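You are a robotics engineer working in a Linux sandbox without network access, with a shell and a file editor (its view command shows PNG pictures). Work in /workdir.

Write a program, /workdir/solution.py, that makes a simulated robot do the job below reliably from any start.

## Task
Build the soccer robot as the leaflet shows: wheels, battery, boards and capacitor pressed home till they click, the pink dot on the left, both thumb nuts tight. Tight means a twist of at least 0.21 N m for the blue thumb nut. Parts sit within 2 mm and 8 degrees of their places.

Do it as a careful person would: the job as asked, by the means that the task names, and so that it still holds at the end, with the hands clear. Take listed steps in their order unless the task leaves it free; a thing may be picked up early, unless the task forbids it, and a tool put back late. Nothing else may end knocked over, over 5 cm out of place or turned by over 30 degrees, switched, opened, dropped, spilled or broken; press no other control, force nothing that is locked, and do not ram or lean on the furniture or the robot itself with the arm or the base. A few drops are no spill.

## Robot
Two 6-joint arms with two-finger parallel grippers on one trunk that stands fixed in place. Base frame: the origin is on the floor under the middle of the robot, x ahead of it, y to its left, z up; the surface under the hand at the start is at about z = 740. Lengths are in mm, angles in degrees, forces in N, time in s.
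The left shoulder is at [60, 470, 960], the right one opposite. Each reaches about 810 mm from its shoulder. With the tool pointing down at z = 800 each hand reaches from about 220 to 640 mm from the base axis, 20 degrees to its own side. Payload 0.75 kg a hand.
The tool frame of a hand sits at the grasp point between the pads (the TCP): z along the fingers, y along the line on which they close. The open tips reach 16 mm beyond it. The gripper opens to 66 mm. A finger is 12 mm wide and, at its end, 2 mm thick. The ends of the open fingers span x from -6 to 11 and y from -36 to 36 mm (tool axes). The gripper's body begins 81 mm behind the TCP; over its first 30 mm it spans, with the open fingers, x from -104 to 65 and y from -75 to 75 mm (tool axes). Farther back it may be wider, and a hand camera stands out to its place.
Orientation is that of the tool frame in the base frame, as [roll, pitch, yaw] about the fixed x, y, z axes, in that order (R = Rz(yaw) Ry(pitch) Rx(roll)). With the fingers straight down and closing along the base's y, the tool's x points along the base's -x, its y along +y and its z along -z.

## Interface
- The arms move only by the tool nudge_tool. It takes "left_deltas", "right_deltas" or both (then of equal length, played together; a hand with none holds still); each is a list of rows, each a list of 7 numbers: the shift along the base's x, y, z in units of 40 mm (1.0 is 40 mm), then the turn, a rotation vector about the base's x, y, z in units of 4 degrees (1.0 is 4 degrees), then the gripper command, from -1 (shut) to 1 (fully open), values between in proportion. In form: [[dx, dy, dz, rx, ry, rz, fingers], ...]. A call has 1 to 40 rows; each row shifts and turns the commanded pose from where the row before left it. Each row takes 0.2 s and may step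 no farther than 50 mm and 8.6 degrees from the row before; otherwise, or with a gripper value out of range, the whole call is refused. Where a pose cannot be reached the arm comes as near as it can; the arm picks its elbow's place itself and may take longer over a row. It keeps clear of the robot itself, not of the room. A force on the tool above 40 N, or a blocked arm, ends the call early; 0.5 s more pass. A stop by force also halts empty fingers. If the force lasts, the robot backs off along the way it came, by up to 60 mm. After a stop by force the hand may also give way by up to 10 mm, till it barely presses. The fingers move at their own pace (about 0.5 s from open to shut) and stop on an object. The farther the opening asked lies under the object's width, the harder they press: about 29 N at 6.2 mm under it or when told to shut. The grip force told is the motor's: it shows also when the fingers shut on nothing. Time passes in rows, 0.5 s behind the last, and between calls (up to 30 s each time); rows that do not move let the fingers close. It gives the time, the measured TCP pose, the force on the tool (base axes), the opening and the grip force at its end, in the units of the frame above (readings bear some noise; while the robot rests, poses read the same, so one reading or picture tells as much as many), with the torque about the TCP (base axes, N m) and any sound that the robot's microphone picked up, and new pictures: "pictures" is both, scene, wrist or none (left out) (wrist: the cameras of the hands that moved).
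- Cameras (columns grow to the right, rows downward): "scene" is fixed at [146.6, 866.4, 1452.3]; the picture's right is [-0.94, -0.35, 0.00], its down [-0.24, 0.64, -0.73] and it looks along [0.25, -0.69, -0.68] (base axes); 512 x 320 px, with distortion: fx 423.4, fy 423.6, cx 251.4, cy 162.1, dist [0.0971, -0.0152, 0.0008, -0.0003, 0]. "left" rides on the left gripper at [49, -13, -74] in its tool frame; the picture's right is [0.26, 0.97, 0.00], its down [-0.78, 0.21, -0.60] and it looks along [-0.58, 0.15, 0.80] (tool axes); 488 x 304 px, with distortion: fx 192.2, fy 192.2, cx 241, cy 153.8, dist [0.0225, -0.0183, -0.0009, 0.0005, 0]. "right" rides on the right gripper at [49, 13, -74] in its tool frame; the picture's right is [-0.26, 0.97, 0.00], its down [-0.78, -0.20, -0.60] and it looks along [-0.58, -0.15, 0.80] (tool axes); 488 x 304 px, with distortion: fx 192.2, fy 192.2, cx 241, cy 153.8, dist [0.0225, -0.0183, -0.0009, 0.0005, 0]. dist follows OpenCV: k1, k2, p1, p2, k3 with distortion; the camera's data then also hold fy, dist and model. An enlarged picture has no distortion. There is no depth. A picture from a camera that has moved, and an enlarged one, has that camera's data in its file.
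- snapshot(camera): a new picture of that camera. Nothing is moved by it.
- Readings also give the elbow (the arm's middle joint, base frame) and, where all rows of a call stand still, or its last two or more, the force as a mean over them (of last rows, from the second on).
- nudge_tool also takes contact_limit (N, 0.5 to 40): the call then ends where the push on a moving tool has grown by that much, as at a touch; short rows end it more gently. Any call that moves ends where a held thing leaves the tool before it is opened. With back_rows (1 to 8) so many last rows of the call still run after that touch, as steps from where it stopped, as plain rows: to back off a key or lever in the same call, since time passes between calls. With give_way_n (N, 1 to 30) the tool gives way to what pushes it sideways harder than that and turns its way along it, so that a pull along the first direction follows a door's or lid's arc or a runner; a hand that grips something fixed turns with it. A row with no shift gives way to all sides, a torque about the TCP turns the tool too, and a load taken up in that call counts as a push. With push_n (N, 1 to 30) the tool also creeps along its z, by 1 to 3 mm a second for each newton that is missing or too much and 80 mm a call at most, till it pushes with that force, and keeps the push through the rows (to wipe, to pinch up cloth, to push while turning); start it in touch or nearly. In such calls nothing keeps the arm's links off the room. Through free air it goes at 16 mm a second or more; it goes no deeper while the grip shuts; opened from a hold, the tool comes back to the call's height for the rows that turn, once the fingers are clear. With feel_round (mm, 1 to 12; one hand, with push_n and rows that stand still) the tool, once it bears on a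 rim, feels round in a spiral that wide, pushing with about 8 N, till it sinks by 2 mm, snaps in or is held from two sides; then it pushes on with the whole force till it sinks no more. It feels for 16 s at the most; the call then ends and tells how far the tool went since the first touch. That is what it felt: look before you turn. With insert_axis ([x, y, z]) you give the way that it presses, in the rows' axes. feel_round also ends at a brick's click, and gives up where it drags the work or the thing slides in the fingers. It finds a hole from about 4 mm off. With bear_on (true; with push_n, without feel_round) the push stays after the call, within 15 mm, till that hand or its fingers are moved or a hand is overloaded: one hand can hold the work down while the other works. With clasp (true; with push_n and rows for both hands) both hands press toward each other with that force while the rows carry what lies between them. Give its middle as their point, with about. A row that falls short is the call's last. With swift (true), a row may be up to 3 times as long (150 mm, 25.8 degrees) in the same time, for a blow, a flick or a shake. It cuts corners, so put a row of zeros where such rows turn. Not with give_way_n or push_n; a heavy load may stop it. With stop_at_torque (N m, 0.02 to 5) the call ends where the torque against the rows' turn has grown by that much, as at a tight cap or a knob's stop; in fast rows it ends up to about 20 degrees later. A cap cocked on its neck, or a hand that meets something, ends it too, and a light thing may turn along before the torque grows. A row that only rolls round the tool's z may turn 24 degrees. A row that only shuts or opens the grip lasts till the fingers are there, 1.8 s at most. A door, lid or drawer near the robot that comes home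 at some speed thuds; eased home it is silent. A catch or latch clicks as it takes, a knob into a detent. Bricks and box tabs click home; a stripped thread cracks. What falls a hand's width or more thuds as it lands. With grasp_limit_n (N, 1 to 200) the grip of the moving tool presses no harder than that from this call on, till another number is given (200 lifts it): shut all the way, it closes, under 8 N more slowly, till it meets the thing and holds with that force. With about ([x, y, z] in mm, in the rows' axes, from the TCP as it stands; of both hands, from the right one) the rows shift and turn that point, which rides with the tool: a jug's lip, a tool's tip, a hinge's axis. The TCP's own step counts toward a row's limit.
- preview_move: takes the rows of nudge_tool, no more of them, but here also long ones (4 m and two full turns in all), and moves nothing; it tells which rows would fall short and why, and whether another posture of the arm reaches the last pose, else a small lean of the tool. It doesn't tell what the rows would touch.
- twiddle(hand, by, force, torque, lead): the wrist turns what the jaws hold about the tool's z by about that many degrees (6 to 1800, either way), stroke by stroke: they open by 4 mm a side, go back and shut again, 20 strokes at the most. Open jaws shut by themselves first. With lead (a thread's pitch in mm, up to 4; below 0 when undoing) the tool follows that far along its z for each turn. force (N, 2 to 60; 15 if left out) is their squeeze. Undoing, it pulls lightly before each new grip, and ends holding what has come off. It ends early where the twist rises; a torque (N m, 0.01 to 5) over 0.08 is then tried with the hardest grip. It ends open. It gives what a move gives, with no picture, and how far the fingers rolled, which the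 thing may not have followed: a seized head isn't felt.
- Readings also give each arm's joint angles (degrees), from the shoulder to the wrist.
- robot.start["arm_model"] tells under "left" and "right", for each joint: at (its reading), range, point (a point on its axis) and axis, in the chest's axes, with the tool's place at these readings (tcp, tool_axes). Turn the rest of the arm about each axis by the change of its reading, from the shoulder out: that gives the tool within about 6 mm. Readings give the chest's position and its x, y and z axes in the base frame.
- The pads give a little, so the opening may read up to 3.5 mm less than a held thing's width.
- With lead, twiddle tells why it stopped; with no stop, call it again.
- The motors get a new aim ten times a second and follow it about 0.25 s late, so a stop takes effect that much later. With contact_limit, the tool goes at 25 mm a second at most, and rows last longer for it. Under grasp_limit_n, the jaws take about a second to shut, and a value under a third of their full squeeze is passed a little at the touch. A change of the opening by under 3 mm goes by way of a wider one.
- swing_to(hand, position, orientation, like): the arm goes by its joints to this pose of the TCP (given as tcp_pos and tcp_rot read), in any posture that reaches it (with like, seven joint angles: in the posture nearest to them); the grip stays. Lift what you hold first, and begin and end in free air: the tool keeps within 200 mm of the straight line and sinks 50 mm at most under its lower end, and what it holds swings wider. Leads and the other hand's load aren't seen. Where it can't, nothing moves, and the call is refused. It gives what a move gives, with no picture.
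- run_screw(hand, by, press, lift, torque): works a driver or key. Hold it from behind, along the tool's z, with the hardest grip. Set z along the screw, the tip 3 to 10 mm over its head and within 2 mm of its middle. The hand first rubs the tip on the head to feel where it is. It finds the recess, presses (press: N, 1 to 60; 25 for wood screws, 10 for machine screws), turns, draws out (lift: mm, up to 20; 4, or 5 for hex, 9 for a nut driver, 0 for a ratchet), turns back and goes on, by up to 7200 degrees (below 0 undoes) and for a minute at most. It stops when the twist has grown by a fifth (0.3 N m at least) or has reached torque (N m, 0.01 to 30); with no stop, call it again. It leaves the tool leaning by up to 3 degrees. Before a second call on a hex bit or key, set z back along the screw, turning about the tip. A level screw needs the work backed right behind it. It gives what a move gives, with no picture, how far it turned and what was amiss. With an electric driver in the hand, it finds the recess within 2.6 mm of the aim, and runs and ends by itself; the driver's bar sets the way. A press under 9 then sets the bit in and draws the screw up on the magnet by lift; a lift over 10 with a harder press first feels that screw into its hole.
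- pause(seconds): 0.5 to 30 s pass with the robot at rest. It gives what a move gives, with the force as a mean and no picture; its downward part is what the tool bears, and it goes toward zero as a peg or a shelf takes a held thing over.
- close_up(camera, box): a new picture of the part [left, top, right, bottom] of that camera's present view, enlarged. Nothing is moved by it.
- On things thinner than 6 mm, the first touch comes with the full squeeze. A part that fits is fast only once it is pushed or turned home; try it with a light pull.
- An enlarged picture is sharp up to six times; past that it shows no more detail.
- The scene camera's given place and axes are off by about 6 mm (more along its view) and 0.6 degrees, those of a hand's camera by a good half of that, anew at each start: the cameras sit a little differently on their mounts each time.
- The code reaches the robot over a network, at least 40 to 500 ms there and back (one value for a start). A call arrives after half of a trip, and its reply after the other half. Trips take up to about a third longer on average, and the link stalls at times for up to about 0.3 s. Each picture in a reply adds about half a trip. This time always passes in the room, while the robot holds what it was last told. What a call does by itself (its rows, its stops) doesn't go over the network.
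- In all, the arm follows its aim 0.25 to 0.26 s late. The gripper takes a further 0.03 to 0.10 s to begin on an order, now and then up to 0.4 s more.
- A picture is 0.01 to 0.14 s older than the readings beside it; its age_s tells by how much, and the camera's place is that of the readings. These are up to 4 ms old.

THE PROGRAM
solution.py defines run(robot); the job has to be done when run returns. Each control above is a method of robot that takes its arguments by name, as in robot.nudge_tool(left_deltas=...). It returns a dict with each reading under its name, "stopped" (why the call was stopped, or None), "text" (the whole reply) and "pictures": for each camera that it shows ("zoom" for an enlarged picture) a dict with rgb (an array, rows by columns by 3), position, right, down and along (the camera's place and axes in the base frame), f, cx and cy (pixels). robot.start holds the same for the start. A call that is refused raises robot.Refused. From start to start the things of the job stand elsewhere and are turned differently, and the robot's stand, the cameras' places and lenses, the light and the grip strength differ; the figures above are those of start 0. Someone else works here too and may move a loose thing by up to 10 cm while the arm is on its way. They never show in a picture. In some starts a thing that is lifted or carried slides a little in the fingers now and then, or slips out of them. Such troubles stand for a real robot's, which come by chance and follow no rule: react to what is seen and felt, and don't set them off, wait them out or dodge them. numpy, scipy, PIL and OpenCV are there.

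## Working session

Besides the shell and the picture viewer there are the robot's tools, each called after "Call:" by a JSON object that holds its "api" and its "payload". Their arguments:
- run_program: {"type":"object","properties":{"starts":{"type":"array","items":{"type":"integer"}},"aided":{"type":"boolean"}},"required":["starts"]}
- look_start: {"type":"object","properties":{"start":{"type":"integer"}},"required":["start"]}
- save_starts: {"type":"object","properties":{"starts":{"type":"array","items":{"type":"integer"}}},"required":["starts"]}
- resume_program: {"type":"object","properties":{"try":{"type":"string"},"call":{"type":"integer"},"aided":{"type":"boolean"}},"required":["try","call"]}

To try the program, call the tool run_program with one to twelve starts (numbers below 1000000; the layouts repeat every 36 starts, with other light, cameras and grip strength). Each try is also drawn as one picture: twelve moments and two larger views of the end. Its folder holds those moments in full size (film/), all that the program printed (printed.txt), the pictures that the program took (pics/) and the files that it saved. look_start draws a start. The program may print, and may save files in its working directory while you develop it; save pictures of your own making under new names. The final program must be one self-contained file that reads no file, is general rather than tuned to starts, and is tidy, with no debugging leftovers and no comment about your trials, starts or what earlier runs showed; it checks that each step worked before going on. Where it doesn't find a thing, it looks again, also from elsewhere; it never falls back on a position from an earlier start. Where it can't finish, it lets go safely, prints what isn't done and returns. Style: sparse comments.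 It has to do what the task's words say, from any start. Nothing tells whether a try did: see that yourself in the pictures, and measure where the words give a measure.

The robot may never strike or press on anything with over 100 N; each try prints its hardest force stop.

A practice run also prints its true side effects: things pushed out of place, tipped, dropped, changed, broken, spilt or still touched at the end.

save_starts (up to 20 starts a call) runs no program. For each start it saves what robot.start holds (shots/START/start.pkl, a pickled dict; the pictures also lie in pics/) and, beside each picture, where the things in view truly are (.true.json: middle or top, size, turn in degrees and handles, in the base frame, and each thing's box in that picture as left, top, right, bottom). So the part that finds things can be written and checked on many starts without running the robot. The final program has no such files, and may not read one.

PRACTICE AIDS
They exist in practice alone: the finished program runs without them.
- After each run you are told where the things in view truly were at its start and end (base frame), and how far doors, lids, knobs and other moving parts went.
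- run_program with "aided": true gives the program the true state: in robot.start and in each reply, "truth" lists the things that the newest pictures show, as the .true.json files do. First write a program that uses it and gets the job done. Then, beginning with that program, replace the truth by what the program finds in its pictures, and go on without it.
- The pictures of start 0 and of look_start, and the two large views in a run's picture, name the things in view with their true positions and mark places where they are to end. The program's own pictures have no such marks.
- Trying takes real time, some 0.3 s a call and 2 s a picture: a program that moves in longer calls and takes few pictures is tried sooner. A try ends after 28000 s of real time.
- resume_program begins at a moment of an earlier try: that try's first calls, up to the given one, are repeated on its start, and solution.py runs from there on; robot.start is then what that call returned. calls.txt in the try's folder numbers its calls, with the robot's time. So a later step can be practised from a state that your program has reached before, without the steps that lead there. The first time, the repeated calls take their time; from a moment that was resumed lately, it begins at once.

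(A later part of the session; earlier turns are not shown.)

```bash
cd /workdir && cat dev/arm.py dev/kin.py dev/trace.py dev/t7.py
```

```text
# ---------------------------------------------------------------- one arm

# Spread of the small shifts (mm) and turns (degrees) by which each joint and the camera may differ from the readings.
ERRORS = np.array([[.5, .5, .5, .1, .1, .7], [.5, .5, .5, .1, .7, .1], [.7, .7, .7, .1, .7, .1], [.7, .7, .7, .15, .15, 3],
                   [.7, 1.5, .7, .25, 3, .15], [.7, .7, .5, .25, .25, 3], [.3, .3, .3, .35, .35, .35]])
STIFFNESS = np.array([3.6, 4.2, 5., 1.5, 1.8, 1.2])
# What the command has to lead the joints by, as first guess and spread: each joint's sag, each joint's friction,
# the growth of both with the shoulder's load, and the offset (mm) of the commanded point.
LEADS = np.array([[0, -1.6, -.5, 0, -.08, 0, .12, 1.25, .3, .08, .12, .1, -1.5, .7, 0, 0, 0],
                  [.08, .3, .15, .1, .1, .1, .05, .25, .1, .05, .06, .05, .4, .3, .8, .8, .8]])


def without_shoulder(J, way):
    """The joint turns that come nearest to a wanted move of the tool, above all across the way, while the shoulder rests."""
    weights = 0.6 * np.eye(6)
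    weights[:3, :3] = np.eye(3) - 0.6 * np.outer(way, way)
    A = weights @ J * (np.arange(6) != 1)
    return np.linalg.solve(A.T @ A + 0.01 * np.eye(6), A.T @ weights)


class Arm:
    """Moves one arm to true poses, allowing for its errors and for the friction in its joints."""

    def __init__(self, robot, side):
        self.robot, self.side = robot, side
        self.errors = np.zeros((7, 6))
        self.leads, self.doubt = LEADS[0].copy(), np.diag(LEADS[1] ** 2)
        self.grip, self.held, self.hold, self.way_out, self.heard = 1., None, None, None, ''
        self.take(robot.start)
        self.cmd, self.adrift = self.q, True
        pic = robot.start['pictures'][side]
        self.lens = pic['f'], pic['cx'], pic['cy']
        given = View(pic).read
        self.nominal = pose((48.55, -13 if side == 'left' else 13, -74.25), self.read[:3, :3].T @ given[:3, :3])
        self.shift = (self.read @ self.nominal - given)[:3, 3]
        self.mount = self.nominal

    def take(self, reply):
        side = self.side
        self.reply = reply
        self.read = pose(reply[side + '_tcp_pos'], Rot.from_euler('xyz', reply[side + '_tcp_rot'], degrees=True).as_matrix())
        joints = np.delete(reply[side + '_joint angles'], 2) * SIGNS[side]
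        q = ik(side, self.read)
        self.q = q if np.abs(q - joints).max() < 1.5 else joints
        self.width = float(reply[side + '_grip_width'])
        self.force = np.array(reply[side + '_force'], float)
        self.heard += ' '.join(line for line in reply.get('text', '').splitlines() if line.startswith('heard'))
        trace('reply', self, reply)

    def frames(self, q):
        """The frame before each joint and, last, the true pose of the tool."""
        out = [pose(SHOULDER[self.side])]
        for a, axis, link, e in zip(q, AXES, LINKS, self.errors):
            out.append(out[-1] @ pose(e[:3], turn(e[3:])) @ spin(axis, a) @ pose(link))
        return out

    def true(self, q):
        return self.frames(q)[-1]

    @property
    def T(self):
        return self.true(self.q)

    @property
    def camera(self):
        """The camera's pose in the tool frame."""
        return pose(self.errors[6, :3], turn(self.errors[6, 3:])) @ self.mount

    @property
    def offsets(self):
        return (self.errors[:6, 3:] * AXES).sum(1)

    def aim(self, G):
        """The joint readings at which the tool truly is at G."""
        q = ik(self.side, G) - self.offsets
        if np.isnan(q).any():
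            return q
        for _ in range(3):
            T, J = self.true(q), jacobian(self.side, q + self.offsets)
            miss = np.r_[G[:3, 3] - T[:3, 3], rotvec(G[:3, :3] @ T[:3, :3].T)]
            q = q + np.linalg.solve(J.T @ J + 0.003 * np.eye(6), J.T @ miss)
        return q

    def terms(self, q, way):
        points, _, T = chain(self.side, q)
        out = np.linalg.norm((np.vstack([points[2:4], T[:3, 3]]) - points[0])[:, :2], axis=1)
        load = np.eye(6)[1] * (out @ (0.3, 0.4, 0.3) / 400 - 1.2)
        return np.c_[np.eye(6), np.eye(6) * way, load, load * way, np.linalg.pinv(jacobian(self.side, q), 1e-3)[:, :3]]

    def band(self, q):
        """How far the command has to lead each joint to move it down (first row) or up."""
        return np.sort([self.terms(q, way) @ self.leads for way in (-1, 1)], axis=0)

    def learn(self, start, moved):
        """Refine the leads by the joints that were driven to the end of the last move."""
        sure = (np.sign(moved) * (self.q - start) > (.15, .25, .6, .4, .5, .4)) & (np.abs(moved) > 0.07)
        self.doubt += np.diag((LEADS[1] / 25) ** 2)
        for row, lead, noise in zip(self.terms(self.q, np.sign(moved))[sure], (self.cmd - self.q)[sure], np.array([.07, .2, .25, .2, .22, .2])[sure]):
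            miss = lead - row @ self.leads
            gain = self.doubt @ row / (row @ self.doubt @ row + noise ** 2 * (1 + row[-3:] @ row[-3:]) + miss ** 2 / 3)
            self.leads += gain * miss
            self.doubt -= np.outer(gain, row @ self.doubt)

    def anchor(self):
        """Make the commanded pose known: rows only ever shift it."""
        self.leads[-3:] = self.doubt[-3:] = self.doubt[:, -3:] = 0
        self.doubt[-3:, -3:] = np.diag(LEADS[1, -3:] ** 2)
        q = self.q + self.band(self.q).mean(0)
        T = fk(self.side, q)
        self.take(self.robot.swing_to(hand=self.side, position=T[:3, 3].tolist(), like=np.insert(q * SIGNS[self.side], 2, 0).tolist(),
                                      orientation=Rot.from_matrix(T[:3, :3]).as_euler('xyz', degrees=True).tolist()))
        self.cmd, self.adrift = q, False

    def send(self, commands, **options):
        """Run rows through these joint commands."""
        rows, last = [], fk(self.side, self.cmd)
        for c in commands:
            T = fk(self.side, c)
            step = np.r_[(T[:3, 3] - last[:3, 3]) / 40, rotvec(T[:3, :3] @ last[:3, :3].T) / 4]
            n = max(1, int(np.ceil(max(np.linalg.norm(step[:3]) / 1.2, np.linalg.norm(step[3:]) / 2.1))))
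            rows += [[*map(float, step / n), float(self.grip)]] * n
            last = T
        for k in range(0, len(rows), 40):
            self.take(self.robot.nudge_tool(**{self.side + '_deltas': rows[k:k + 40]}, **options))
            if 'out of reach' in self.reply['text']:
                self.reply['stopped'] = 'out of reach'
            if self.reply['stopped']:
                self.cmd, self.adrift = self.q, True
                return self.reply
        self.cmd = np.array(commands[-1])
        return self.reply

    def follow(self, path, free=True, **options):
        """Lead the joints through these readings. In free air, learn from where they end."""
        commands, start, q, lead = [], self.q, self.q, self.cmd - self.q
        for goal in path:
            low, high = self.band(goal)
            fresh = np.clip(lead + 15 * (goal - q), low, high)
            if np.abs(fresh - lead).max() > 0.7 and len(path) > 1:
                commands.append(q + fresh)
            commands.append(goal + fresh)
            moved, q, lead = goal - q, goal, fresh
        self.send(commands + commands[-1:], **options)
        trace('joints', self, start, path, commands, free)
        if free and not self.adrift:
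            self.learn(start if len(path) < 4 else np.array(path[-4]), moved)
        return self.reply

    def line(self, G, pace=15., **options):
        """Move the tool straight to G, by about pace mm a row."""
        T = self.T
        shift, twist = G[:3, 3] - T[:3, 3], rotvec(G[:3, :3] @ T[:3, :3].T)
        n = max(1, int(np.ceil(max(np.linalg.norm(shift), 4 * np.linalg.norm(twist)) / pace)))
        path = [self.aim(pose(T[:3, 3] + s * shift, turn(s * twist) @ T[:3, :3])) for s in np.arange(1, n + 1) / n]
        if np.isnan(path).any():
            raise Trouble('a straight move leaves the reach of the arm')
        return self.follow(path, **options)

    def leverage(self, q, point):
        """How one degree of each joint moves a point of the tool, and turns it."""
        J = jacobian(self.side, q + self.offsets)
        J[:3] += np.radians(np.cross(J[3:].T, self.T[:3, :3] @ point)).T
        return J

    def creep(self, G, point, way, pace=5., **options):
        """A short step along the way to G. The other joints stand in where the shoulder would have to turn round."""
        q, step = self.aim(G), self.miss(G, point)[:3]
        if np.isnan(q).any():
            raise Trouble('a short step leaves the reach of the arm')
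        least = self.q[1] + 0.06 * np.sign(self.cmd[1] - self.q[1] - self.band(self.q)[:, 1].mean())
        if (q[1] - least) * (least - self.q[1]) < 0:
            J = self.leverage(q, point)
            lost = J[:, 1] * (q[1] - least)
            extra = without_shoulder(J, way) @ lost
            lost -= J @ extra
            if abs(lost[:3] @ way) < 0.2 * abs(step @ way) + 0.4 and np.linalg.norm(np.cross(lost[:3], way)) < 0.4 and np.linalg.norm(lost[3:]) < 1.5:
                q += extra + np.eye(6)[1] * (least - q[1])
        return self.follow(np.linspace(self.q, q, int(np.linalg.norm(step) / pace) + 2)[1:], **options)

    def rock(self, G, point, way, radius):
        """Bear on toward G while a point of the tool circles across the way."""
        q, across = self.aim(G), np.linalg.svd(way[None])[2][1:]
        circle = np.vstack([polygon(0.6 * radius, 7), polygon(radius, 9), [[0, 0]]]) @ across
        return self.follow(q + circle @ without_shoulder(self.leverage(q, point), way)[:, :3].T, free=False)

    def miss(self, G, point=(0, 0, 0)):
        """Shift of a point of the tool, and turn, from here to G."""
        T = self.T
        return np.r_[apply(G, point) - apply(T, point), rotvec(G[:3, :3] @ T[:3, :3].T)]

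    def settle(self, G, within=0.6, point=(0, 0, 0), tries=4, **options):
        for _ in range(tries):
            miss = self.miss(G, point)
            if np.linalg.norm(miss[:3]) < within and np.linalg.norm(miss[3:]) < 0.7:
                break
            self.line(G, **options)

    def push(self, G, force, point=(0, 0, 0), rows=2):
        """Aim at G and bear on with this force, acting at a point of the tool."""
        q = self.aim(G)
        joints, axes, T = chain(self.side, q)
        torque = np.cross(axes, apply(T, point) - joints) @ force / 1000
        low, high = self.band(q)
        goal = q + (low + high) / 2 + (high - low) / 2 * np.clip(2 * torque, -1, 1) + torque / STIFFNESS
        return self.send([*np.linspace(self.cmd, goal, rows + 1)[1:], goal])

    def relax(self):
        return self.send([self.q + self.band(self.q).mean(0)] * 2)

    def fingers(self, width, **options):
        self.grip = float(np.clip(width / 33 - 1, -1, 1))
        return self.send([self.cmd], **options)

    def view(self, pic):
        view = View(pic)
        view.arm, view.width = self, self.width
        view.q = ik(self.side, pose(self.shift) @ view.read @ inv(self.nominal))
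        if not np.abs(view.q - self.q).max() < 3:
            view.q = self.q
        return self.place(view)

    def place(self, view):
        view.tool = self.true(view.q)
        view.T = view.tool @ self.camera
        return view

    def zoom(self, box):
        return self.view(self.robot.close_up(camera=self.side, box=[float(b) for b in box])['pictures']['zoom'])

    def panorama(self):
        """The camera's whole view, put together from four enlarged pictures."""
        tiles = [[self.zoom((x, y, x + 244, y + 152)) for x in (0, 244)] for y in (0, 152)]
        view = tiles[0][0]

        def scaled(tile, corner):
            k = view.f / tile.f
            return cv2.warpAffine(tile.rgb, np.c_[k * np.eye(2), view.c - corner * view.size - k * tile.c], tuple(view.size.tolist()),
                                  flags=cv2.INTER_CUBIC, borderMode=cv2.BORDER_REPLICATE)
        view.rgb = joined(*(joined(*(scaled(t, (i, j)) for i, t in enumerate(row)), 1) for j, row in enumerate(tiles)), 0).clip(0, 255).astype(np.uint8)
        view.size = np.array(view.rgb.shape[1::-1])
        return view

    def look(self, points):
        """An enlarged picture that takes in these points, as far as the camera sees them."""
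        f, *c = self.lens
        p = apply(inv(self.T @ self.camera), points)
        uv = np.clip(p[:, :2] / np.maximum(p[:, 2:], 20) * f + c, 0, (487, 303))
        half = np.array([1.6, 1]) * np.clip((np.ptp(uv, axis=0) / (3.2, 2)).max() + 2, 26, 151)
        mid = np.clip((uv.min(0) + uv.max(0)) / 2, half, (487, 303) - half)
        return self.zoom(np.r_[mid - half, mid + half])


def carried(R, lever):
    """What a small shift and turn along the axes R does to a point that lies lever away."""
    return np.block([[R, np.radians(np.cross(np.eye(3), -lever)) @ R], [np.zeros((3, 3)), R]])


def calibrate(arms, sights, chassis, guess):
    """Fit the arms' errors and the chassis's pose to all sights of the chassis; gives that pose."""
    mid = KINDS['chassis'].shape.mid
    prior = 1 / np.r_[np.tile(ERRORS.ravel(), len(arms)), 60, 60, .7, .03, .03, 30] ** 2
    for _ in range(3):
        centre = apply(chassis, mid)
        x = np.r_[np.ravel([a.errors for a in arms]), centre - apply(guess, mid), rotvec(chassis[:3, :3] @ guess[:3, :3].T)]
        H, g = np.diag(prior), -prior * x
        for arm, q, seen, cov in sights:
            frames = arm.frames(q)
            camera = frames[-1] @ arm.camera
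            T = camera @ seen
            miss = np.r_[apply(T, mid) - centre, rotvec(T[:3, :3] @ chassis[:3, :3].T)]
            moves = [carried(F[:3, :3], centre - F[:3, 3]) for F in frames]
            J = np.zeros((6, len(x)))
            k = 42 * arms.index(arm)
            J[:, k:k + 42], J[:, -6:] = np.hstack(moves), -np.eye(6)
            W = np.linalg.inv(3 * cov + moves[-1] @ np.diag(np.repeat([.2, .08], 3) ** 2) @ moves[-1].T)
            W = W / (1 + miss @ W @ miss / 40 * (_ > 0))
            H, g = H + J.T @ W @ J, g - J.T @ W @ miss
        step = np.linalg.solve(H, g)
        for k, arm in enumerate(arms):
            arm.errors += step[42 * k:42 * k + 42].reshape(7, 6)
        chassis = nudged(chassis, step[-6:], centre)
    return chassis
import itertools
from collections import namedtuple
from copy import copy
from functools import lru_cache

import numpy as np
import cv2
from scipy.spatial import ConvexHull, cKDTree
from scipy.spatial.transform import Rotation as Rot

X, Y, Z = np.eye(3)
DOWN = np.diag([-1., 1., -1.])


class Trouble(Exception):
    """A step did not go as planned."""


def unit(v):
    v = np.asarray(v, float)
    return v / np.maximum(np.linalg.norm(v, axis=-1, keepdims=True), 1e-9)


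def turn(vec):
    """Rotation matrix of a rotation vector in degrees."""
    return cv2.Rodrigues(np.radians(np.asarray(vec, float)))[0]


def rotvec(R):
    return Rot.from_matrix(R[..., :3, :3]).as_rotvec(degrees=True)


def pose(p=(0, 0, 0), R=None):
    T = np.eye(4)
    T[:3, 3] = p
    if R is not None:
        T[:3, :3] = R
    return T


def spin(axis, deg, p=(0, 0, 0)):
    return pose(p, turn(np.asarray(axis) * deg))


def inv(T):
    return np.linalg.inv(T)


def apply(T, P):
    return np.asarray(P, float) @ T[:3, :3].T + T[:3, 3]


SHOULDER = {'left': np.array([60, 470, 960.]), 'right': np.array([60, -470, 960.])}
SIGNS = {'left': np.array([-1, 1, 1, -1, 1, -1.]), 'right': np.ones(6)}
UPPER, FORE, HAND = np.array([60, 0, 300.]), 300., 199.8
AXES = np.array([Z, Y, Y, Z, Y, Z])
LINKS = np.array([0 * Z, UPPER, FORE * Z, 0 * Z, 0 * Z, HAND * Z])


def chain(side, q):
    """Joint origins, joint axes and tool pose for the six joint angles."""
    R, p, points, axes = np.eye(3), SHOULDER[side], [], []
    for a, axis, link in zip(q, AXES, LINKS):
        points.append(p)
        axes.append(R @ axis)
        R = R @ turn(axis * a)
        p = p + R @ link
    return np.array(points), np.array(axes), pose(p, R)


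def fk(side, q):
    return chain(side, q)[2]


def jacobian(side, q):
    """Tool shift (mm) and turn (degrees) for one degree of each joint."""
    points, axes, T = chain(side, q)
    return np.vstack([np.radians(np.cross(axes, T[:3, 3] - points)).T, axes.T])


def ik(side, T):
    """Joint angles for one tool pose or a stack of them; NaN where out of reach."""
    w = T[..., :3, 3] - HAND * T[..., :3, 2] - SHOULDER[side]
    upper, crook = np.linalg.norm(UPPER), np.arctan2(UPPER[0], UPPER[2])
    head = np.arctan2(w[..., 1], w[..., 0])
    c = ((w ** 2).sum(-1) - upper ** 2 - FORE ** 2) / (2 * upper * FORE)
    bend = np.arccos(np.where(np.abs(c) <= 1, c, np.nan))
    lift = np.arctan2(np.hypot(w[..., 0], w[..., 1]), w[..., 2]) - np.arctan2(FORE * np.sin(bend), upper + FORE * c)
    ch, sh, cp, sp = np.cos(head), np.sin(head), np.cos(lift + bend), np.sin(lift + bend)
    fore = np.stack([np.stack([ch * cp, sh * cp, -sp], -1), np.stack([-sh, ch, 0 * ch], -1),
                     np.stack([ch * sp, sh * sp, cp], -1)], -2)
    M = fore @ T[..., :3, :3]
    return np.degrees(np.stack([head, lift - crook, bend + crook, np.arctan2(M[..., 1, 2], M[..., 0, 2]),
                                np.arccos(np.clip(M[..., 2, 2], -1, 1)), np.arctan2(M[..., 2, 1], -M[..., 2, 0])], -1))


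import pickle, time, traceback
np.set_printoptions(precision=1, suppress=True, linewidth=200)
LOG = open('log.txt', 'w'); CLOCK = [0., 0]; JOINTS = open('joints.pkl', 'wb')
def fmt(a):
    if isinstance(a, (float, np.floating)): return '%.1f' % a
    return str(a)
def overlay(view, things, others, text):
    im = (255 * (view.rgb[..., ::-1] / 255.) ** 0.7).astype(np.uint8)
    for i, (shape, T) in enumerate(things):
        e = Edges(view, shape, T, list(others) + things[:i] + things[i + 1:], gap=4, most=1500)
        if not len(e.P): continue
        _, uv, _, off, q = e.search(T, 2., 1.)
        for p, o, qq in zip(uv, off, q):
            x, y = p.round().astype(int); im[y, x] = (0, 255, 0) if qq > .25 and abs(o) < 1.3 else (0, 0, 255)
    cv2.putText(im, text, (3, 13), 0, 0.45, (0, 255, 255), 1)
    return im
def shape_name(shape):
    return next((k.name for k in KINDS.values() if k.shape is shape), None) or next((('palm', s) for s in SIDES if palm(s) is shape), None) or ('fingers', 2 * shape.hi[1] - 54)
TRUTH = []
WORDS = dict(motor='motor', solenoid='solenoid', deck='deck', bar='marker', spacer='spacer', wheel='wheel', battery='battery', red='red driver', blue='blue control', capacitor='capacitor', nut='nut')
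def true_of(shape, T):
    p = apply(T, shape.mid); word = WORDS.get(shape_name(shape), '?')
    c = [t for t in TRUTH if word in t['name'] and 'centre' in t and np.linalg.norm(t['centre'] - p) < 40]
    return 'T%d,%d,%d' % tuple(min(c, key=lambda t: np.linalg.norm(t['centre'] - p))['centre']) + ' E%.0f,%.0f,%.0f' % tuple(p) if c else ''
class Enough(BaseException): pass
BEGUN, TROUBLES = time.time(), []
def trace(tag, *a):
    if tag == 'note' and a[0] == 'TROUBLE': TROUBLES.append(1)
    if len(TROUBLES) >= MOST or time.time() - BEGUN > CAP * 60: print(CLOCK[0], *a[:2], file=LOG); raise Enough()
    if tag == 'reply':
        arm, r = a; CLOCK[0] = r['clock']
        extra = [l for l in r.get('text', '').splitlines() if not l.startswith(('left_', 'right_', 'clock', 'chest')) and 'joints allow' not in l and 'stops so far' not in l]
        if extra and r['clock'] > 0: print('%.0f   ~' % CLOCK[0], ' | '.join(extra)[:300], file=LOG)
    elif tag == 'seed': pass
    elif tag == 'joints':
        arm, start, path, commands, free = a
        pickle.dump(dict(t=CLOCK[0], side=arm.side, start=start, path=np.array(path), commands=np.array(commands), free=free, q=arm.q, band=arm.band(arm.q), force=arm.force, held=arm.held and arm.held.kind.name), JOINTS); JOINTS.flush()
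    elif tag == 'note' or tag == 'route':
        if tag == 'note' or a[1] < 0: print('%.0f' % CLOCK[0], *[tag] * (tag == 'route'), *map(fmt, a), file=LOG)
    else:
        view, things, others, share, T, T0, cov = a; n = CLOCK[1] = CLOCK[1] + 1; mid = things[0][0].mid
        print('%.0f #%d' % (CLOCK[0], n), tag, '%.2f' % share, 'moved', apply(T, mid) - apply(T0, mid), rotvec(T[:3, :3] @ T0[:3, :3].T), 'sd', np.sqrt(np.diag(cov)).max().round(2), true_of(*things[0]), file=LOG)
        pickle.dump(dict(tag=tag, rgb=cv2.imencode('.jpg', view.rgb, [1, 97])[1], f=view.f, c=view.c, T=view.T, tool=getattr(view, 'tool', None), on_table=view.on_table, share=share, T0=T0,
                         things=[(shape_name(s), U) for s, U in things], others=[(shape_name(s), U) for s, U in others]), open('f%03d.pkl' % n, 'wb'))
    LOG.flush()
class Counting:
    def __init__(s, robot, n=0): s.robot, s.n = robot, n
    def __getattr__(s, name):
        f = getattr(s.robot, name)
        if name in ('start', 'Refused'): return f
        def call(**k):
            s.n += 1; r = f(**k)
            if r.get('truth') and r.get('pictures'): TRUTH[:] = r['truth']
            return r
        return call
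def save(job, name):
    w = job.world; ix = lambda t: t and w.things.index(t)
    trace('note', 'SAVED', name, 'call', job.robot.n)
    pickle.dump(dict(n=job.robot.n, arms={s: {k: v for k, v in vars(a).items() if k not in ('robot', 'reply', 'held', 'hold')} for s, a in job.arms.items()},
                     things=[(t.kind.name, {k: v for k, v in vars(t).items() if k not in ('kind', 'failed')}) for t in w.things],
                     world={k: v for k, v in vars(w).items() if k not in ('things', 'chassis', 'carried')}), open('s%04d.pkl' % job.robot.n, 'wb'))
def restore(robot, path):
    d = pickle.load(open(path, 'rb')); job = Job.__new__(Job); job.robot = Counting(robot, d['n']); w = job.world = World(); job.arms = {}
    for s in SIDES:
        a = job.arms[s] = Arm.__new__(Arm); a.adrift = False; a.way_out = None; vars(a).update(d['arms'][s]); a.robot, a.reply, a.held, a.hold = job.robot, robot.start, None, None
    CLOCK[0] = robot.start['clock']
    for name, v in d['things']:
        t = Thing(KINDS[name], None); vars(t).update(v); w.things.append(t)
        if name == 'chassis': w.chassis = t
    for t in w.things:
        if t.fitted and t is not w.chassis: t.T = min((w.chassis.T @ g.T for g in goals_of(t.kind.name)), key=lambda T: np.linalg.norm(T[:3, 3] - t.T[:3, 3]))
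    vars(w).update(d['world']); w.last_seen = d['world'].get('last_seen', {})
    return job
import glob
def which(robot):
    for f in glob.glob('/workdir/shots/*/start.pkl'):
        if np.allclose(pickle.load(open(f, 'rb'))['pictures']['left']['f'], robot.start['pictures']['left']['f'], 0, 1e-6) and robot.start['left_tcp_pos'] == pickle.load(open(f, 'rb'))['left_tcp_pos']: return int(f.split('/')[-2])
def keep(job, views, name='views.pkl'):
    pickle.dump(dict(views=[dict(rgb=cv2.imencode('.jpg', v.rgb, [1, 97])[1], f=v.f, c=v.c, q=v.q, side=v.arm.side, width=v.width) for v in views], n=job.robot.n), open(name, 'wb'))
def listing(job):
    trace('note', 'THINGS', *['%s %d@%d,%d,%d' % (t.kind.name, 100 * t.surety, *t.centre) for t in job.world.things], 'clutter', len(job.world.clutter))
def nut_truth(job):
    r = job.robot.snapshot(camera='scene')
    return [(t['centre'], t['yaw']) for t in r.get('truth', []) if 'nut' in t['name'] and t['centre'][2] > 800]
def run(robot):
    try:
        if RESUME: job = restore(robot, RESUME)
        else:
            job = Job(Counting(robot)); views = job.survey(); save(job, 'survey'); keep(job, views); listing(job)
        if not any(t.fitted for t in job.world.things[1:]): job.make_room()
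        steps = [n for n in STEPS[:STEPS.index(LAST) + 1] for _ in job.world.goals(n)]
        for name in steps:
            thing = job.fit_one(name); save(job, name)
            if name == 'nut': job.tighten(thing)
    except (Exception, Enough):
        traceback.print_exc(file=LOG); print(traceback.format_exc()[-100:])
    LOG.flush()
```

```bash
cd /workdir && cat dev/plan.py
```

```text
# ---------------------------------------------------------------- choosing grips, handovers and ways

SIDES = ('left', 'right')
OTHER = {'left': 'right', 'right': 'left'}
STANDOFF = 50.
BODY = np.array([(x, y, z) for x, z in ((168, 770), (168, 795), (168, 820), (160, 840), (140, 848), (115, 848)) for y in range(-400, 401, 16)] +
                [(*p, z) for s in SIDES for p in polygon(100, 24) + SHOULDER[s][:2] for z in range(740, 900, 30)])
Hold = namedtuple('Hold', 'cost side grip width part')
Goal = namedtuple('Goal', 'T way stroke final', defaults=[True])
Way = namedtuple('Way', 'cost thing hold goal taker')
NO_HOLD, NO_WAY = Hold(np.inf, *[None] * 4), Way(np.inf, *[None] * 4)
# At the edge of reach a part may be taken askew, or left a little off its seat and pressed home afterwards.
OFF_PICK = [((0, 0, 0, 0, 0, a), 3 + abs(a) / 5) for a in (12, -12, 24, -24)] + [
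    ((0, 0, abs(a) / 4, x * a, y * a, 0), 4 + abs(a) / 4) for a in (10, -10, 18, -18) for x, y in polygon(1, 8)[:4]]
OFF_GOAL = {'motor': [((0, 0, up, 0, 0, 0), 1 + up / 2) for up in (3, 6, 9, 12)],
            **{name: [((0, 0, 0, 0, 0, a), 3 + abs(a)) for a in (2, -2, 4, -4, 6, -6)] for name in ('red', 'blue')}}


@lru_cache(None)
def palm(side):
    s, eye = Shape(), -13 if side == 'left' else 13
    for box in ((-25, 25, -78, 78, -101, -67), (17, 68, eye - 14, eye + 14, -95, -64), (-113, -17, -27, 27, -139, -89),
                (-39, 43, -39, 39, -240, -98)):
        s.box(*box, 'finger')
    return s.done()


@lru_cache(None)
def gripper(side, width):
    """The room that a hand takes, a little enlarged behind the fingers."""
    s = Shape()
    for k in (1, -1):
        s.hull(finger_points(width, k), 'finger')
        s.box(-29, 34, k * (width / 2 + 3), k * (width / 2 + 30.5), -86, -41, 'finger')
    for corners in palm(side).corners:
        s.hull(corners, 'finger')
    s.done()
    points = s.outline(s.mid, 3.)[0]
    s.points = np.vstack([s.tips, points[points[:, 2] > -15], thin(points, 14)])
    return s


def opened(width, extra=14):
    return int(min(66, width + extra))


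def clearance(shape, T, points):
    p = T[:3, :3].T @ points.T - (T[:3, 3] @ T[:3, :3] + shape.mid)[:, None]
    p = p[:, (np.abs(p) < (shape.hi - shape.mid + 12)[:, None]).all(0)]
    return min(12., shape.gaps(p.T + shape.mid).min()) if p.size else 12.


def limb_gap(side, q, points):
    """Distance of the points from the forearm and the upper arm."""
    joints, gap = chain(side, q)[0], np.inf
    for a, b in ((joints[1], joints[2]), (joints[2], joints[4])):
        s = np.clip((points - a) @ (b - a) / ((b - a) @ (b - a)), 0, 1)
        gap = min(gap, np.linalg.norm(points - a - s[:, None] * (b - a), axis=1).min(initial=np.inf) - 45)
    return gap


def arms_gap(a, qa, b, qb, hands=True):
    gap = np.inf
    for (s, q), (t, r) in (((a, qa), (b, qb)), ((b, qb), (a, qa))):
        hand = apply(fk(s, q), gripper(s, 66).points)
        joints = chain(s, q)[0]
        gap = min(gap, limb_gap(t, r, hand), limb_gap(t, r, np.linspace(joints[2], joints[4], 8)) - 45)
        if hands:
            gap = min(gap, 3 * clearance(gripper(t, 66), fk(t, r), hand) - 6)
    return gap


def strain(q):
    """How awkward each posture is; infinite near the end of a joint's travel or a singular wrist."""
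    head, lift, elbow, roll, pitch, spin_ = np.moveaxis(q, -1, 0)
    ok = (elbow > 21) & (elbow < 150) & (lift < 68.6) & (lift > -45) & (np.abs(head) < 110) & (np.abs(roll) < 155)
    ok &= (pitch > 8) & (pitch < 118) & (np.abs(spin_) < 165)
    over = np.maximum([44 - elbow, 34 - pitch, np.abs(roll) - 90, np.abs(spin_) - 135, elbow - 125, lift - 60], 0)
    return np.where(ok, np.tensordot(1 / np.square([13., 14, 60, 30, 15, 6]), over ** 2, 1), np.inf)


def raised(side, q, lift, draw):
    """The first three joint angles with the wrist lifted and drawn toward the shoulder."""
    wrist = chain(side, q)[0][4] - SHOULDER[side]
    wrist += Z * lift - unit(wrist * (1, 1, 0)) * min(draw, np.hypot(*wrist[:2]) - 220)
    wrist[:2] *= min(1, np.sqrt(595 ** 2 - wrist[2] ** 2) / np.hypot(*wrist[:2]))
    return ik(side, pose(SHOULDER[side] + wrist + HAND * Z))[:3]


def back(G, distance):
    return G @ pose((0, 0, -distance))


class Station:
    """The ways in which one hand can take a part where it lies, or put it on its goal."""

    def __init__(self, world, side, thing, goal=None, hold=None, askew=False, stride=1, away=None):
        kind = thing.kind
        self.side, self.goal, self.cache, self.least = side, goal, {}, 1.2 if hold is None else -0.5
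        self.grips, self.widths, costs = (kind.grips, kind.widths, kind.costs) if hold is None else (
            hold.grip[None], [hold.width], np.zeros(1))
        T = thing.T if goal is None else goal.T
        changes = [((0,) * 6, 0), *((OFF_GOAL.get(kind.name, ()) if goal else () if kind.round else OFF_PICK) if askew else ())]
        self.parts = np.vstack([nudged(T, np.array(c, float), apply(T, kind.shape.mid)) @ kind.same[::stride] for c, _ in changes])
        self.G = G = self.parts @ self.grips[:, None]
        costs = costs[:, None] + np.repeat([extra for _, extra in changes], len(kind.same[::stride]))
        for failed in (h.grip for h in thing.failed if h.side == side):
            costs[(np.abs(self.grips - failed)[:, :3] / (9, .4, .3, 12)).max((1, 2)) < 1] += 5
        way, stroke = thing.exit if goal is None else goal[1:3]
        self.path = [G, back(G, 20), back(G, STANDOFF if goal is None else 30), pose(way * stroke / 2) @ G, pose(way * (stroke + 8)) @ G]
        postures = [ik(side, self.path[k]) for k in (0, 2, 4)]
        cost = np.max([strain(q) for q in postures], 0) + costs
        cost[np.ptp(postures, axis=0).max(-1) > 70] = np.inf
        along = np.degrees(np.arccos(np.clip(-G[..., :3, 2] @ way, -1, 1)))
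        sight = np.degrees(np.arccos(np.clip(G[..., 2, :3] @ (0.55, 0, -0.83), -1, 1)))
        cost += (along / 45) ** 2 * (1 if goal else 0.5) + (np.maximum(sight - 45, 0) / 30) ** 2
        for width in set(self.widths):
            k = np.equal(self.widths, width)
            low = (G[k][..., 2, :3] @ gripper(side, opened(width)).tips.T).min(-1) + G[k][..., 2, 3] - TABLE
            cost[k] += np.where(low < self.least, np.inf, np.maximum(3 - low, 0) / 2)
        self.rough = cost
        self.bound = cost.min(1)
        self.room = lambda: world.near(away or thing, T, goal is None)

    def crowding(self, g, s):
        hand = gripper(self.side, opened(self.widths[g], 14 if self.goal is None else 5))
        if callable(self.room):
            self.room = self.room()
        solid, vague, tall = self.room
        gap, doubt = 12., 12.
        for k, poses in enumerate(self.path[:3] if self.goal is None else self.path):
            gap = min(gap, clearance(hand, poses[g, s], solid))
            if gap < self.least:
                return np.inf
            doubt = min(doubt, clearance(hand, poses[g, s], vague))
        doubt = min(doubt, limb_gap(self.side, ik(self.side, self.G[g, s]), tall))
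        return max(4.5 - gap, 0) * 0.7 + max(4 - doubt, 0) * 0.8

    def best(self, g):
        if g not in self.cache:
            cost, which = np.inf, 0
            for s in np.argsort(self.rough[g])[:24]:
                if self.rough[g, s] >= cost:
                    break
                cost, which = min((cost, which), (self.rough[g, s] + self.crowding(g, s), s))
            self.cache[g] = Hold(cost, self.side, self.grips[g], self.widths[g], self.parts[which])
        return self.cache[g]

    def holds(self, most=120):
        found = []
        for g in np.argsort(self.bound):
            if len(found) >= most or not np.isfinite(self.bound[g]):
                break
            if np.isfinite(self.best(g).cost):
                found.append(self.best(g))
        return sorted(found, key=lambda h: h.cost)


def direct(pick, place, limit=np.inf):
    """The best grip that serves both stations, with the cost of both."""
    found = NO_HOLD
    bound = pick.bound + place.bound
    for g in np.argsort(bound):
        if bound[g] >= min(found.cost, limit):
            break
        if np.isfinite(place.best(g).cost) and pick.best(g).cost + place.best(g).cost < found.cost:
            found = pick.best(g)._replace(cost=pick.best(g).cost + place.best(g).cost)
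    return found


def hands_gap(giver, taker):
    """Room between two hands on one part, also while the one comes and the other goes."""
    a, b = gripper(giver.side, opened(giver.width, 9)), gripper(taker.side, opened(taker.width))
    gap = 12.
    for out, in_ in ((0, 0), (0, 12), (12, 0), (0, 30), (30, 0)):
        T = inv(back(giver.grip, out)) @ back(taker.grip, in_)
        gap = min(gap, clearance(b, T, a.points))
        if gap < 2.5:
            break
        gap = min(gap, clearance(a, inv(T), b.points))
    return gap


TURNS = np.array([pose(R=R) for R in Rot.random(2500, random_state=1).as_matrix()])


def meeting(world, kind, giver, taker, check=False):
    """Cost and pose of the part at which both hands reach it best."""
    T = np.vstack([pose(world.meeting_point + (dx, 0, 0)) @ TURNS @ pose(-kind.shape.mid) for dx in (0, 50)])
    cost = np.repeat([0, 0.5], len(TURNS))
    for h in (giver, taker):
        G = T @ h.grip
        q, far = ik(h.side, G), ik(h.side, back(G, STANDOFF))
        cost = cost + np.maximum(strain(q), strain(far)) + (1 + G[:, 2, 2]) ** 2 + np.where(np.abs(q - far).max(1) > 50, np.inf, 0)
    solid = thin(np.vstack(world.around(world.meeting_point, 400, world.carried)), 8) if check else None
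    for k in np.argsort(cost)[:25]:
        if not np.isfinite(cost[k]):
            break
        G = [T[k] @ h.grip for h in (giver, taker)]
        if arms_gap(giver.side, ik(giver.side, G[0]), taker.side, ik(taker.side, G[1]), False) > 15 and (not check or all(
                clearance(gripper(h.side, 66), back(g, d), solid) > 10 for h, g in zip((giver, taker), G) for d in (0, STANDOFF))):
            return cost[k], T[k]
    return np.inf, None


def handover(world, kind, givers, takers, limit=np.inf, enough=6):
    """The cheapest pair of holds between which the part can change hands: cost, giver, taker."""
    found, tried = (np.inf, None, None), 0
    turns = kind.same[::max(1, len(kind.same) // 20)]
    for cost, a, b in sorted(((a.cost + b.cost, a, b) for a in givers for b in takers if a.side != b.side), key=lambda c: c[0]):
        if cost + 5 >= min(found[0], limit) or tried >= enough:
            break
        grips = [g for g in turns @ b.grip if g[:3, 2] @ a.grip[:3, 2] < 0.75]
        gaps = [hands_gap(a, b._replace(grip=g)) for g in grips]
        for k in np.argsort(gaps)[::-1][:3]:
            if gaps[k] >= 2.5:
                taker = b._replace(grip=grips[k])
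                total = cost + 5 + max(8 - gaps[k], 0) * 0.6 + meeting(world, kind, a, taker)[0] / 2
                tried += np.isfinite(total)
                if total < found[0]:
                    found = total, a, taker
    return found


@lru_cache(None)
def free_holds(kind, side):
    """A spread of holds that a hand can take on the part in mid-air."""
    order = np.lexsort((np.random.default_rng(0).random(len(kind.costs)), kind.costs // 1.5))
    return [Hold(kind.costs[g], side, kind.grips[g], kind.widths[g], None) for g in order
            if clearance(gripper(side, opened(kind.widths[g])), kind.grips[g], kind.points) > 2.5]


def two_handovers(world, kind, starts, ends):
    found = np.inf, None, None
    for side in SIDES:
        first, last = ([h for h in holds if h.side != side][:25] for holds in (starts, ends))
        wins = 0
        for between in free_holds(kind, side)[:400] if first and last else ():
            onward = handover(world, kind, [between._replace(cost=0)], last, enough=1)[0]
            if np.isfinite(onward):
                way = handover(world, kind, first, [between._replace(cost=between.cost + onward + 2)], enough=1)
                found = min(found, way, key=lambda w: w[0])
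                wins += np.isfinite(way[0])
            if wins >= 5:
                break
    return found


def goals_of(name):
    """Where parts of a kind go in the chassis's frame, the way they come from and how far they slide."""
    def down(x, y, z, stroke):
        return Goal(pose((x, y, z)), Z, stroke)
    if name in ('motor', 'wheel'):
        u = 30 if name == 'motor' else 84.5
        frames = [spin(Z, a) @ spin(Y, 90, (u, 0, 14)) for a in CRADLES]
        return [Goal(T, Z, 18) if name == 'motor' else Goal(T, T[:3, 2], 10) for T in frames]
    if name in SOCKETS:
        return [down(*SOCKETS[name][:2], DECK_TOP, 9)]
    if name == 'spacer':
        return [down(x, y, DECK_TOP, ROD_TOP - DECK_TOP) for x, y in RODS]
    if name == 'nut':
        return [down(x, y, ROD_TOP - 10, 10) for x, y in RODS]
    return [{'solenoid': down(-48, 0, 0, 9), 'deck': down(0, 0, DECK_TOP, ROD_TOP - DECK_TOP + 4), 'battery': down(5, 0, DECK_TOP, 11),
             'bar': down(5, 0, DECK_TOP + 40, ROD_TOP - DECK_TOP - 40)}[name]]


STEPS = ('solenoid', 'motor', 'wheel', 'deck', 'battery', 'capacitor', 'blue', 'red', 'spacer', 'bar', 'nut')


def misfit(kind, T, goal):
    """Shift of the part's middle and its turn from T to the goal, leaving out turns that change nothing."""
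    shift = apply(goal, kind.shape.mid) - apply(T, kind.shape.mid)
    if kind.round:
        a, b = T[:3, 2], goal[:3, 2] * (np.sign(T[:3, 2] @ goal[:3, 2]) if kind.name == 'spacer' else 1)
        return np.r_[shift, unit(np.cross(a, b)) * np.degrees(np.arccos(np.clip(a @ b, -1, 1)))]
    return np.r_[shift, rotvec(goal[:3, :3] @ T[:3, :3].T)]


class Thing:
    def __init__(self, kind, T, slack=(4, 4, 1.5, .5, .5, 5), surety=1.):
        self.kind, self.T, self.slack, self.surety = kind, T, slack, surety
        self.fitted, self.studied, self.failed, self.exit = False, False, [], (Z, 37)

    @property
    def centre(self):
        return apply(self.T, self.kind.shape.mid)


class World:
    """What is known of the table: the parts, and points on whatever else stands there."""

    def __init__(self):
        self.things, self.chassis, self.carried = [], None, None
        self.clutter, self.bare = np.zeros((0, 3)), np.zeros((0, 2))
        self.meeting_point, self.last_seen = None, {}

    def around(self, p, radius, without=None):
        solid = [apply(t.T, t.kind.points) for t in self.things if t is not without and np.linalg.norm(t.centre - p) < radius + 60]
        solid = np.vstack(solid + [BODY])
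        return [P[np.linalg.norm(P - p, axis=1) < radius] for P in (solid, self.clutter)]

    def near(self, thing, T, counted):
        """Points on the parts round a part at T (with its own, if counted), on clutter, and on all that is tall."""
        p, size = apply(T, thing.kind.shape.mid), thing.kind.shape.radius
        solid, vague = self.around(p, 260 + size, thing)
        close = np.linalg.norm(solid - p, axis=1) < size + 22
        solid = np.vstack([solid[close], thin(solid[~close], 6), *[apply(T, thing.kind.points)] * counted])
        tall = np.vstack(self.around(p, 500, thing))
        return solid, vague, thin(tall[tall[:, 2] > TABLE + 50], 15)

    def goals(self, name):
        C = self.chassis.T
        taken = [t.centre for t in self.things if t.fitted and t.kind.name == name]
        goals = [Goal(C @ T, C[:3, :3] @ way, stroke) for T, way, stroke, _ in goals_of(name)]
        return [g for g in goals if all(np.linalg.norm(apply(g.T, KINDS[name].shape.mid) - c) > 25 for c in taken)]

    def free_spots(self, thing, sides):
        """Up to two places on the table with room for the part, within easy reach of these arms."""
        points = thin(np.vstack(self.around(self.chassis.centre, 900, thing)), 6)
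        room = cKDTree(points[:, :2]).query(self.bare)[0] - thing.kind.shape.radius
        far = np.max([np.linalg.norm(self.bare - SHOULDER[s][:2], axis=1) for s in sides], 0)
        cost = np.maximum(50 - room, 0) * 2.5 + np.maximum(np.abs(far - 400), 50) + np.where((room < 12) | (far > 660), np.inf, 0)
        spots = []
        while len(spots) < 2 and np.isfinite(cost.min()):
            spots.append(np.r_[self.bare[cost.argmin()], TABLE])
            cost[np.linalg.norm(self.bare - spots[-1][:2], axis=1) < 70] = np.inf
        return spots

    def lose(self, thing, p):
        self.things.remove(thing)
        self.last_seen[thing.kind.name], self.carried = p, None

    def missing(self, name):
        return len(goals_of(name)) - sum(t.kind.name == name for t in self.things)

    def loose(self, name):
        return [t for t in self.things if t.kind.name == name and not t.fitted]


def by_cost(stations):
    return sorted((h for s in stations for h in s.holds()), key=lambda h: h.cost)


class InHand:
    """Stands in for a station where the part is held already."""

    def __init__(self, hold):
        self.hold, self.side, self.bound = hold._replace(cost=0.), hold.side, np.zeros(1)

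    def best(self, g):
        return self.hold

    def holds(self):
        return [self.hold]


def by_table(world, thing, source, places, hold, limit):
    """The best way that sets the part down and takes it up anew."""
    best, kind = NO_WAY, thing.kind
    stride = 1 + len(kind.same) // 25
    for side in SIDES:
        ends = [p for p in places if p.side == side and p.holds(1)]
        floor = source.bound.min() + min([p.holds(1)[0].cost for p in ends], default=np.inf)
        for spot in world.free_spots(thing, {side, source.side}) if floor + 4 < limit else ():
            for rest, extra in kind.parkings:
                for yaw in range(0, 1 if kind.round and rest[2, 2] > 0.9 else 360, 20):
                    if floor + extra >= min(limit, best.cost):
                        break
                    parked = Thing(kind, spin(Z, yaw, spot) @ rest)
                    goal = Goal(parked.T, Z, 10, False)
                    again = Station(world, side, parked, stride=stride, away=thing)
                    onward = min((direct(again, p, min(limit, best.cost) - extra) for p in ends), key=lambda h: h.cost).cost + extra
                    if np.isfinite(onward):
                        first = direct(source, Station(world, source.side, thing, goal, hold, stride=stride), min(limit, best.cost) - onward)
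                        if first.cost + onward < best.cost:
                            best = Way(first.cost + onward, thing, first, goal, None)
    return best


def choose(world, things, goals, hold=None, parking=True):
    """The best next move for one of these parts, or for the one in the hand."""
    best, kind = NO_WAY, things[0].kind
    for askew in (False, True):
        sources = {t: [InHand(hold)] if hold else [Station(world, s, t, askew=askew) for s in SIDES] for t in things}
        places = [Station(world, s, things[0], goal, None, askew) for goal in goals for s in SIDES]
        for t in things:
            for source in sources[t]:
                for place in [Station(world, hold.side, t, goal, hold, askew) for goal in goals] if hold else places:
                    first = direct(source, place, best.cost) if place.side == source.side else NO_HOLD
                    if first.cost < best.cost:
                        best = Way(first.cost, t, first, place.goal, None)
        for t in sorted(things, key=lambda t: min(s.bound.min() for s in sources[t])):
            for source in sources[t] if parking and best.cost > 8 else ():
                best = min(best, by_table(world, t, source, places, hold, best.cost), key=lambda w: w.cost)
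            if best.cost > 8:
                starts, ends = by_cost(sources[t]), by_cost(places)
                cost, giver, taker = handover(world, kind, starts, ends, best.cost)
                if askew and min(cost, best.cost) > 25:
                    cost, giver, taker = min((cost, giver, taker), two_handovers(world, kind, starts, ends), key=lambda w: w[0])
                if cost < best.cost:
                    best = Way(cost, t, giver, None, taker)
            if np.isfinite(best.cost):
                break
        if best.cost < 15:
            break
    return best


def finished(world, *names):
    """The world as it will be with the parts of these kinds in their places."""
    future = copy(world)
    future.things = world.things + [Thing(KINDS[name], goal.T) for name in names for goal in world.goals(name)]
    return future


def aside(world, thing):
    """The best way to set a part down where it is clear of the growing robot."""
    future = finished(world, 'motor', 'wheel', 'deck')
    places = [Station(world, s, thing, goal) for goal in world.goals(thing.kind.name) for s in SIDES]
    ways = (by_table(future, thing, Station(world, s, thing, askew=True), places, None, np.inf) for s in SIDES)
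    return min(ways, key=lambda w: w.cost)


def set_down(world, thing, hold):
    """The easiest way to put the held part on the table, however it then lies."""
    ways = [NO_WAY]
    for spot in finished(world, 'motor', 'wheel').free_spots(thing, [hold.side]):
        for rest, yaw in itertools.product(thing.kind.rests, range(0, 360, 30)):
            goal = Goal(spin(Z, yaw, spot) @ rest, Z, 10, False)
            cost = Station(world, hold.side, thing, goal, hold, stride=1 + len(thing.kind.same) // 25).best(0).cost
            ways.append(Way(cost + 3 * (rest[2, 2] < 0.9), thing, hold, goal, None))
    best = min(ways, key=lambda w: w.cost)
    if best.thing is None:
        raise Trouble('there is no place to put the %s down' % thing.kind.name)
    return best


def hemmed_in(world):
    """The parts that the growing robot would run into or put out of reach."""
    future = finished(world, 'motor', 'wheel', 'deck')
    future.things = [t for t in future.things if t.fitted or t not in world.things or t.kind.name not in STEPS[:4]]
    lanes = cKDTree(np.vstack([apply(pose(g.way * d) @ g.T, KINDS['wheel'].points) for g in world.goals('wheel') for d in (0, 15, 30, 45)]))
    near = [t for name in ('battery', 'capacitor', 'spacer', 'nut') for t in world.loose(name) if np.linalg.norm(t.centre - world.chassis.centre) < 230]
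    return [t for t in near if lanes.query(apply(t.T, t.kind.points))[0].min() < 5 or choose(future, [t], world.goals(t.kind.name)).cost > 20]


def turning_stroke(world, nut, step=7.5):
    """The hand, and its poses in the nut's level frame, for the longest easy clockwise stroke about the nut."""
    centre, best = pose(nut.T[:3, 3] * (1, 1, 0) + Z * (world.chassis.T[2, 3] + NUT_SEAT + 1), world.chassis.T[:3, :3]), (np.inf,)
    solid, vague, _ = world.near(nut, centre, False)
    solid = np.vstack([solid[np.linalg.norm(solid - centre[:3, 3], axis=1) > 6], vague])
    spins = np.array([spin(Z, -a) for a in np.arange(0, 720, step)])
    for side in SIDES:
        for grip in nut.kind.grips[nut.kind.grips[:, 2, 2] < -0.55]:
            G = centre @ spins @ grip
            q = ik(side, G)
            cost = np.maximum(strain(q), strain(ik(side, pose(Z * 30) @ G)))
            for k in np.flatnonzero(np.isfinite(cost[:48])):
                if clearance(gripper(side, 38), G[k], solid) < 1.5:
                    cost[k::48] = np.inf
            jump = np.abs(np.diff(q, axis=0)).max(1) > 25
            for n in (4, 6, 8, 10, 12, 16, 20, 24):
                for k in range(48):
                    total = cost[k:k + n + 1].max() + 60 / n + 4 * (1 + grip[2, 2]) + (np.inf if jump[k:k + n].any() else 0)
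                    best = min(best, (total, side, spins[k:k + n + 1] @ grip), key=lambda b: b[0])
    if not np.isfinite(best[0]):
        raise Trouble('no hand can turn the nut')
    return best[1:]
```

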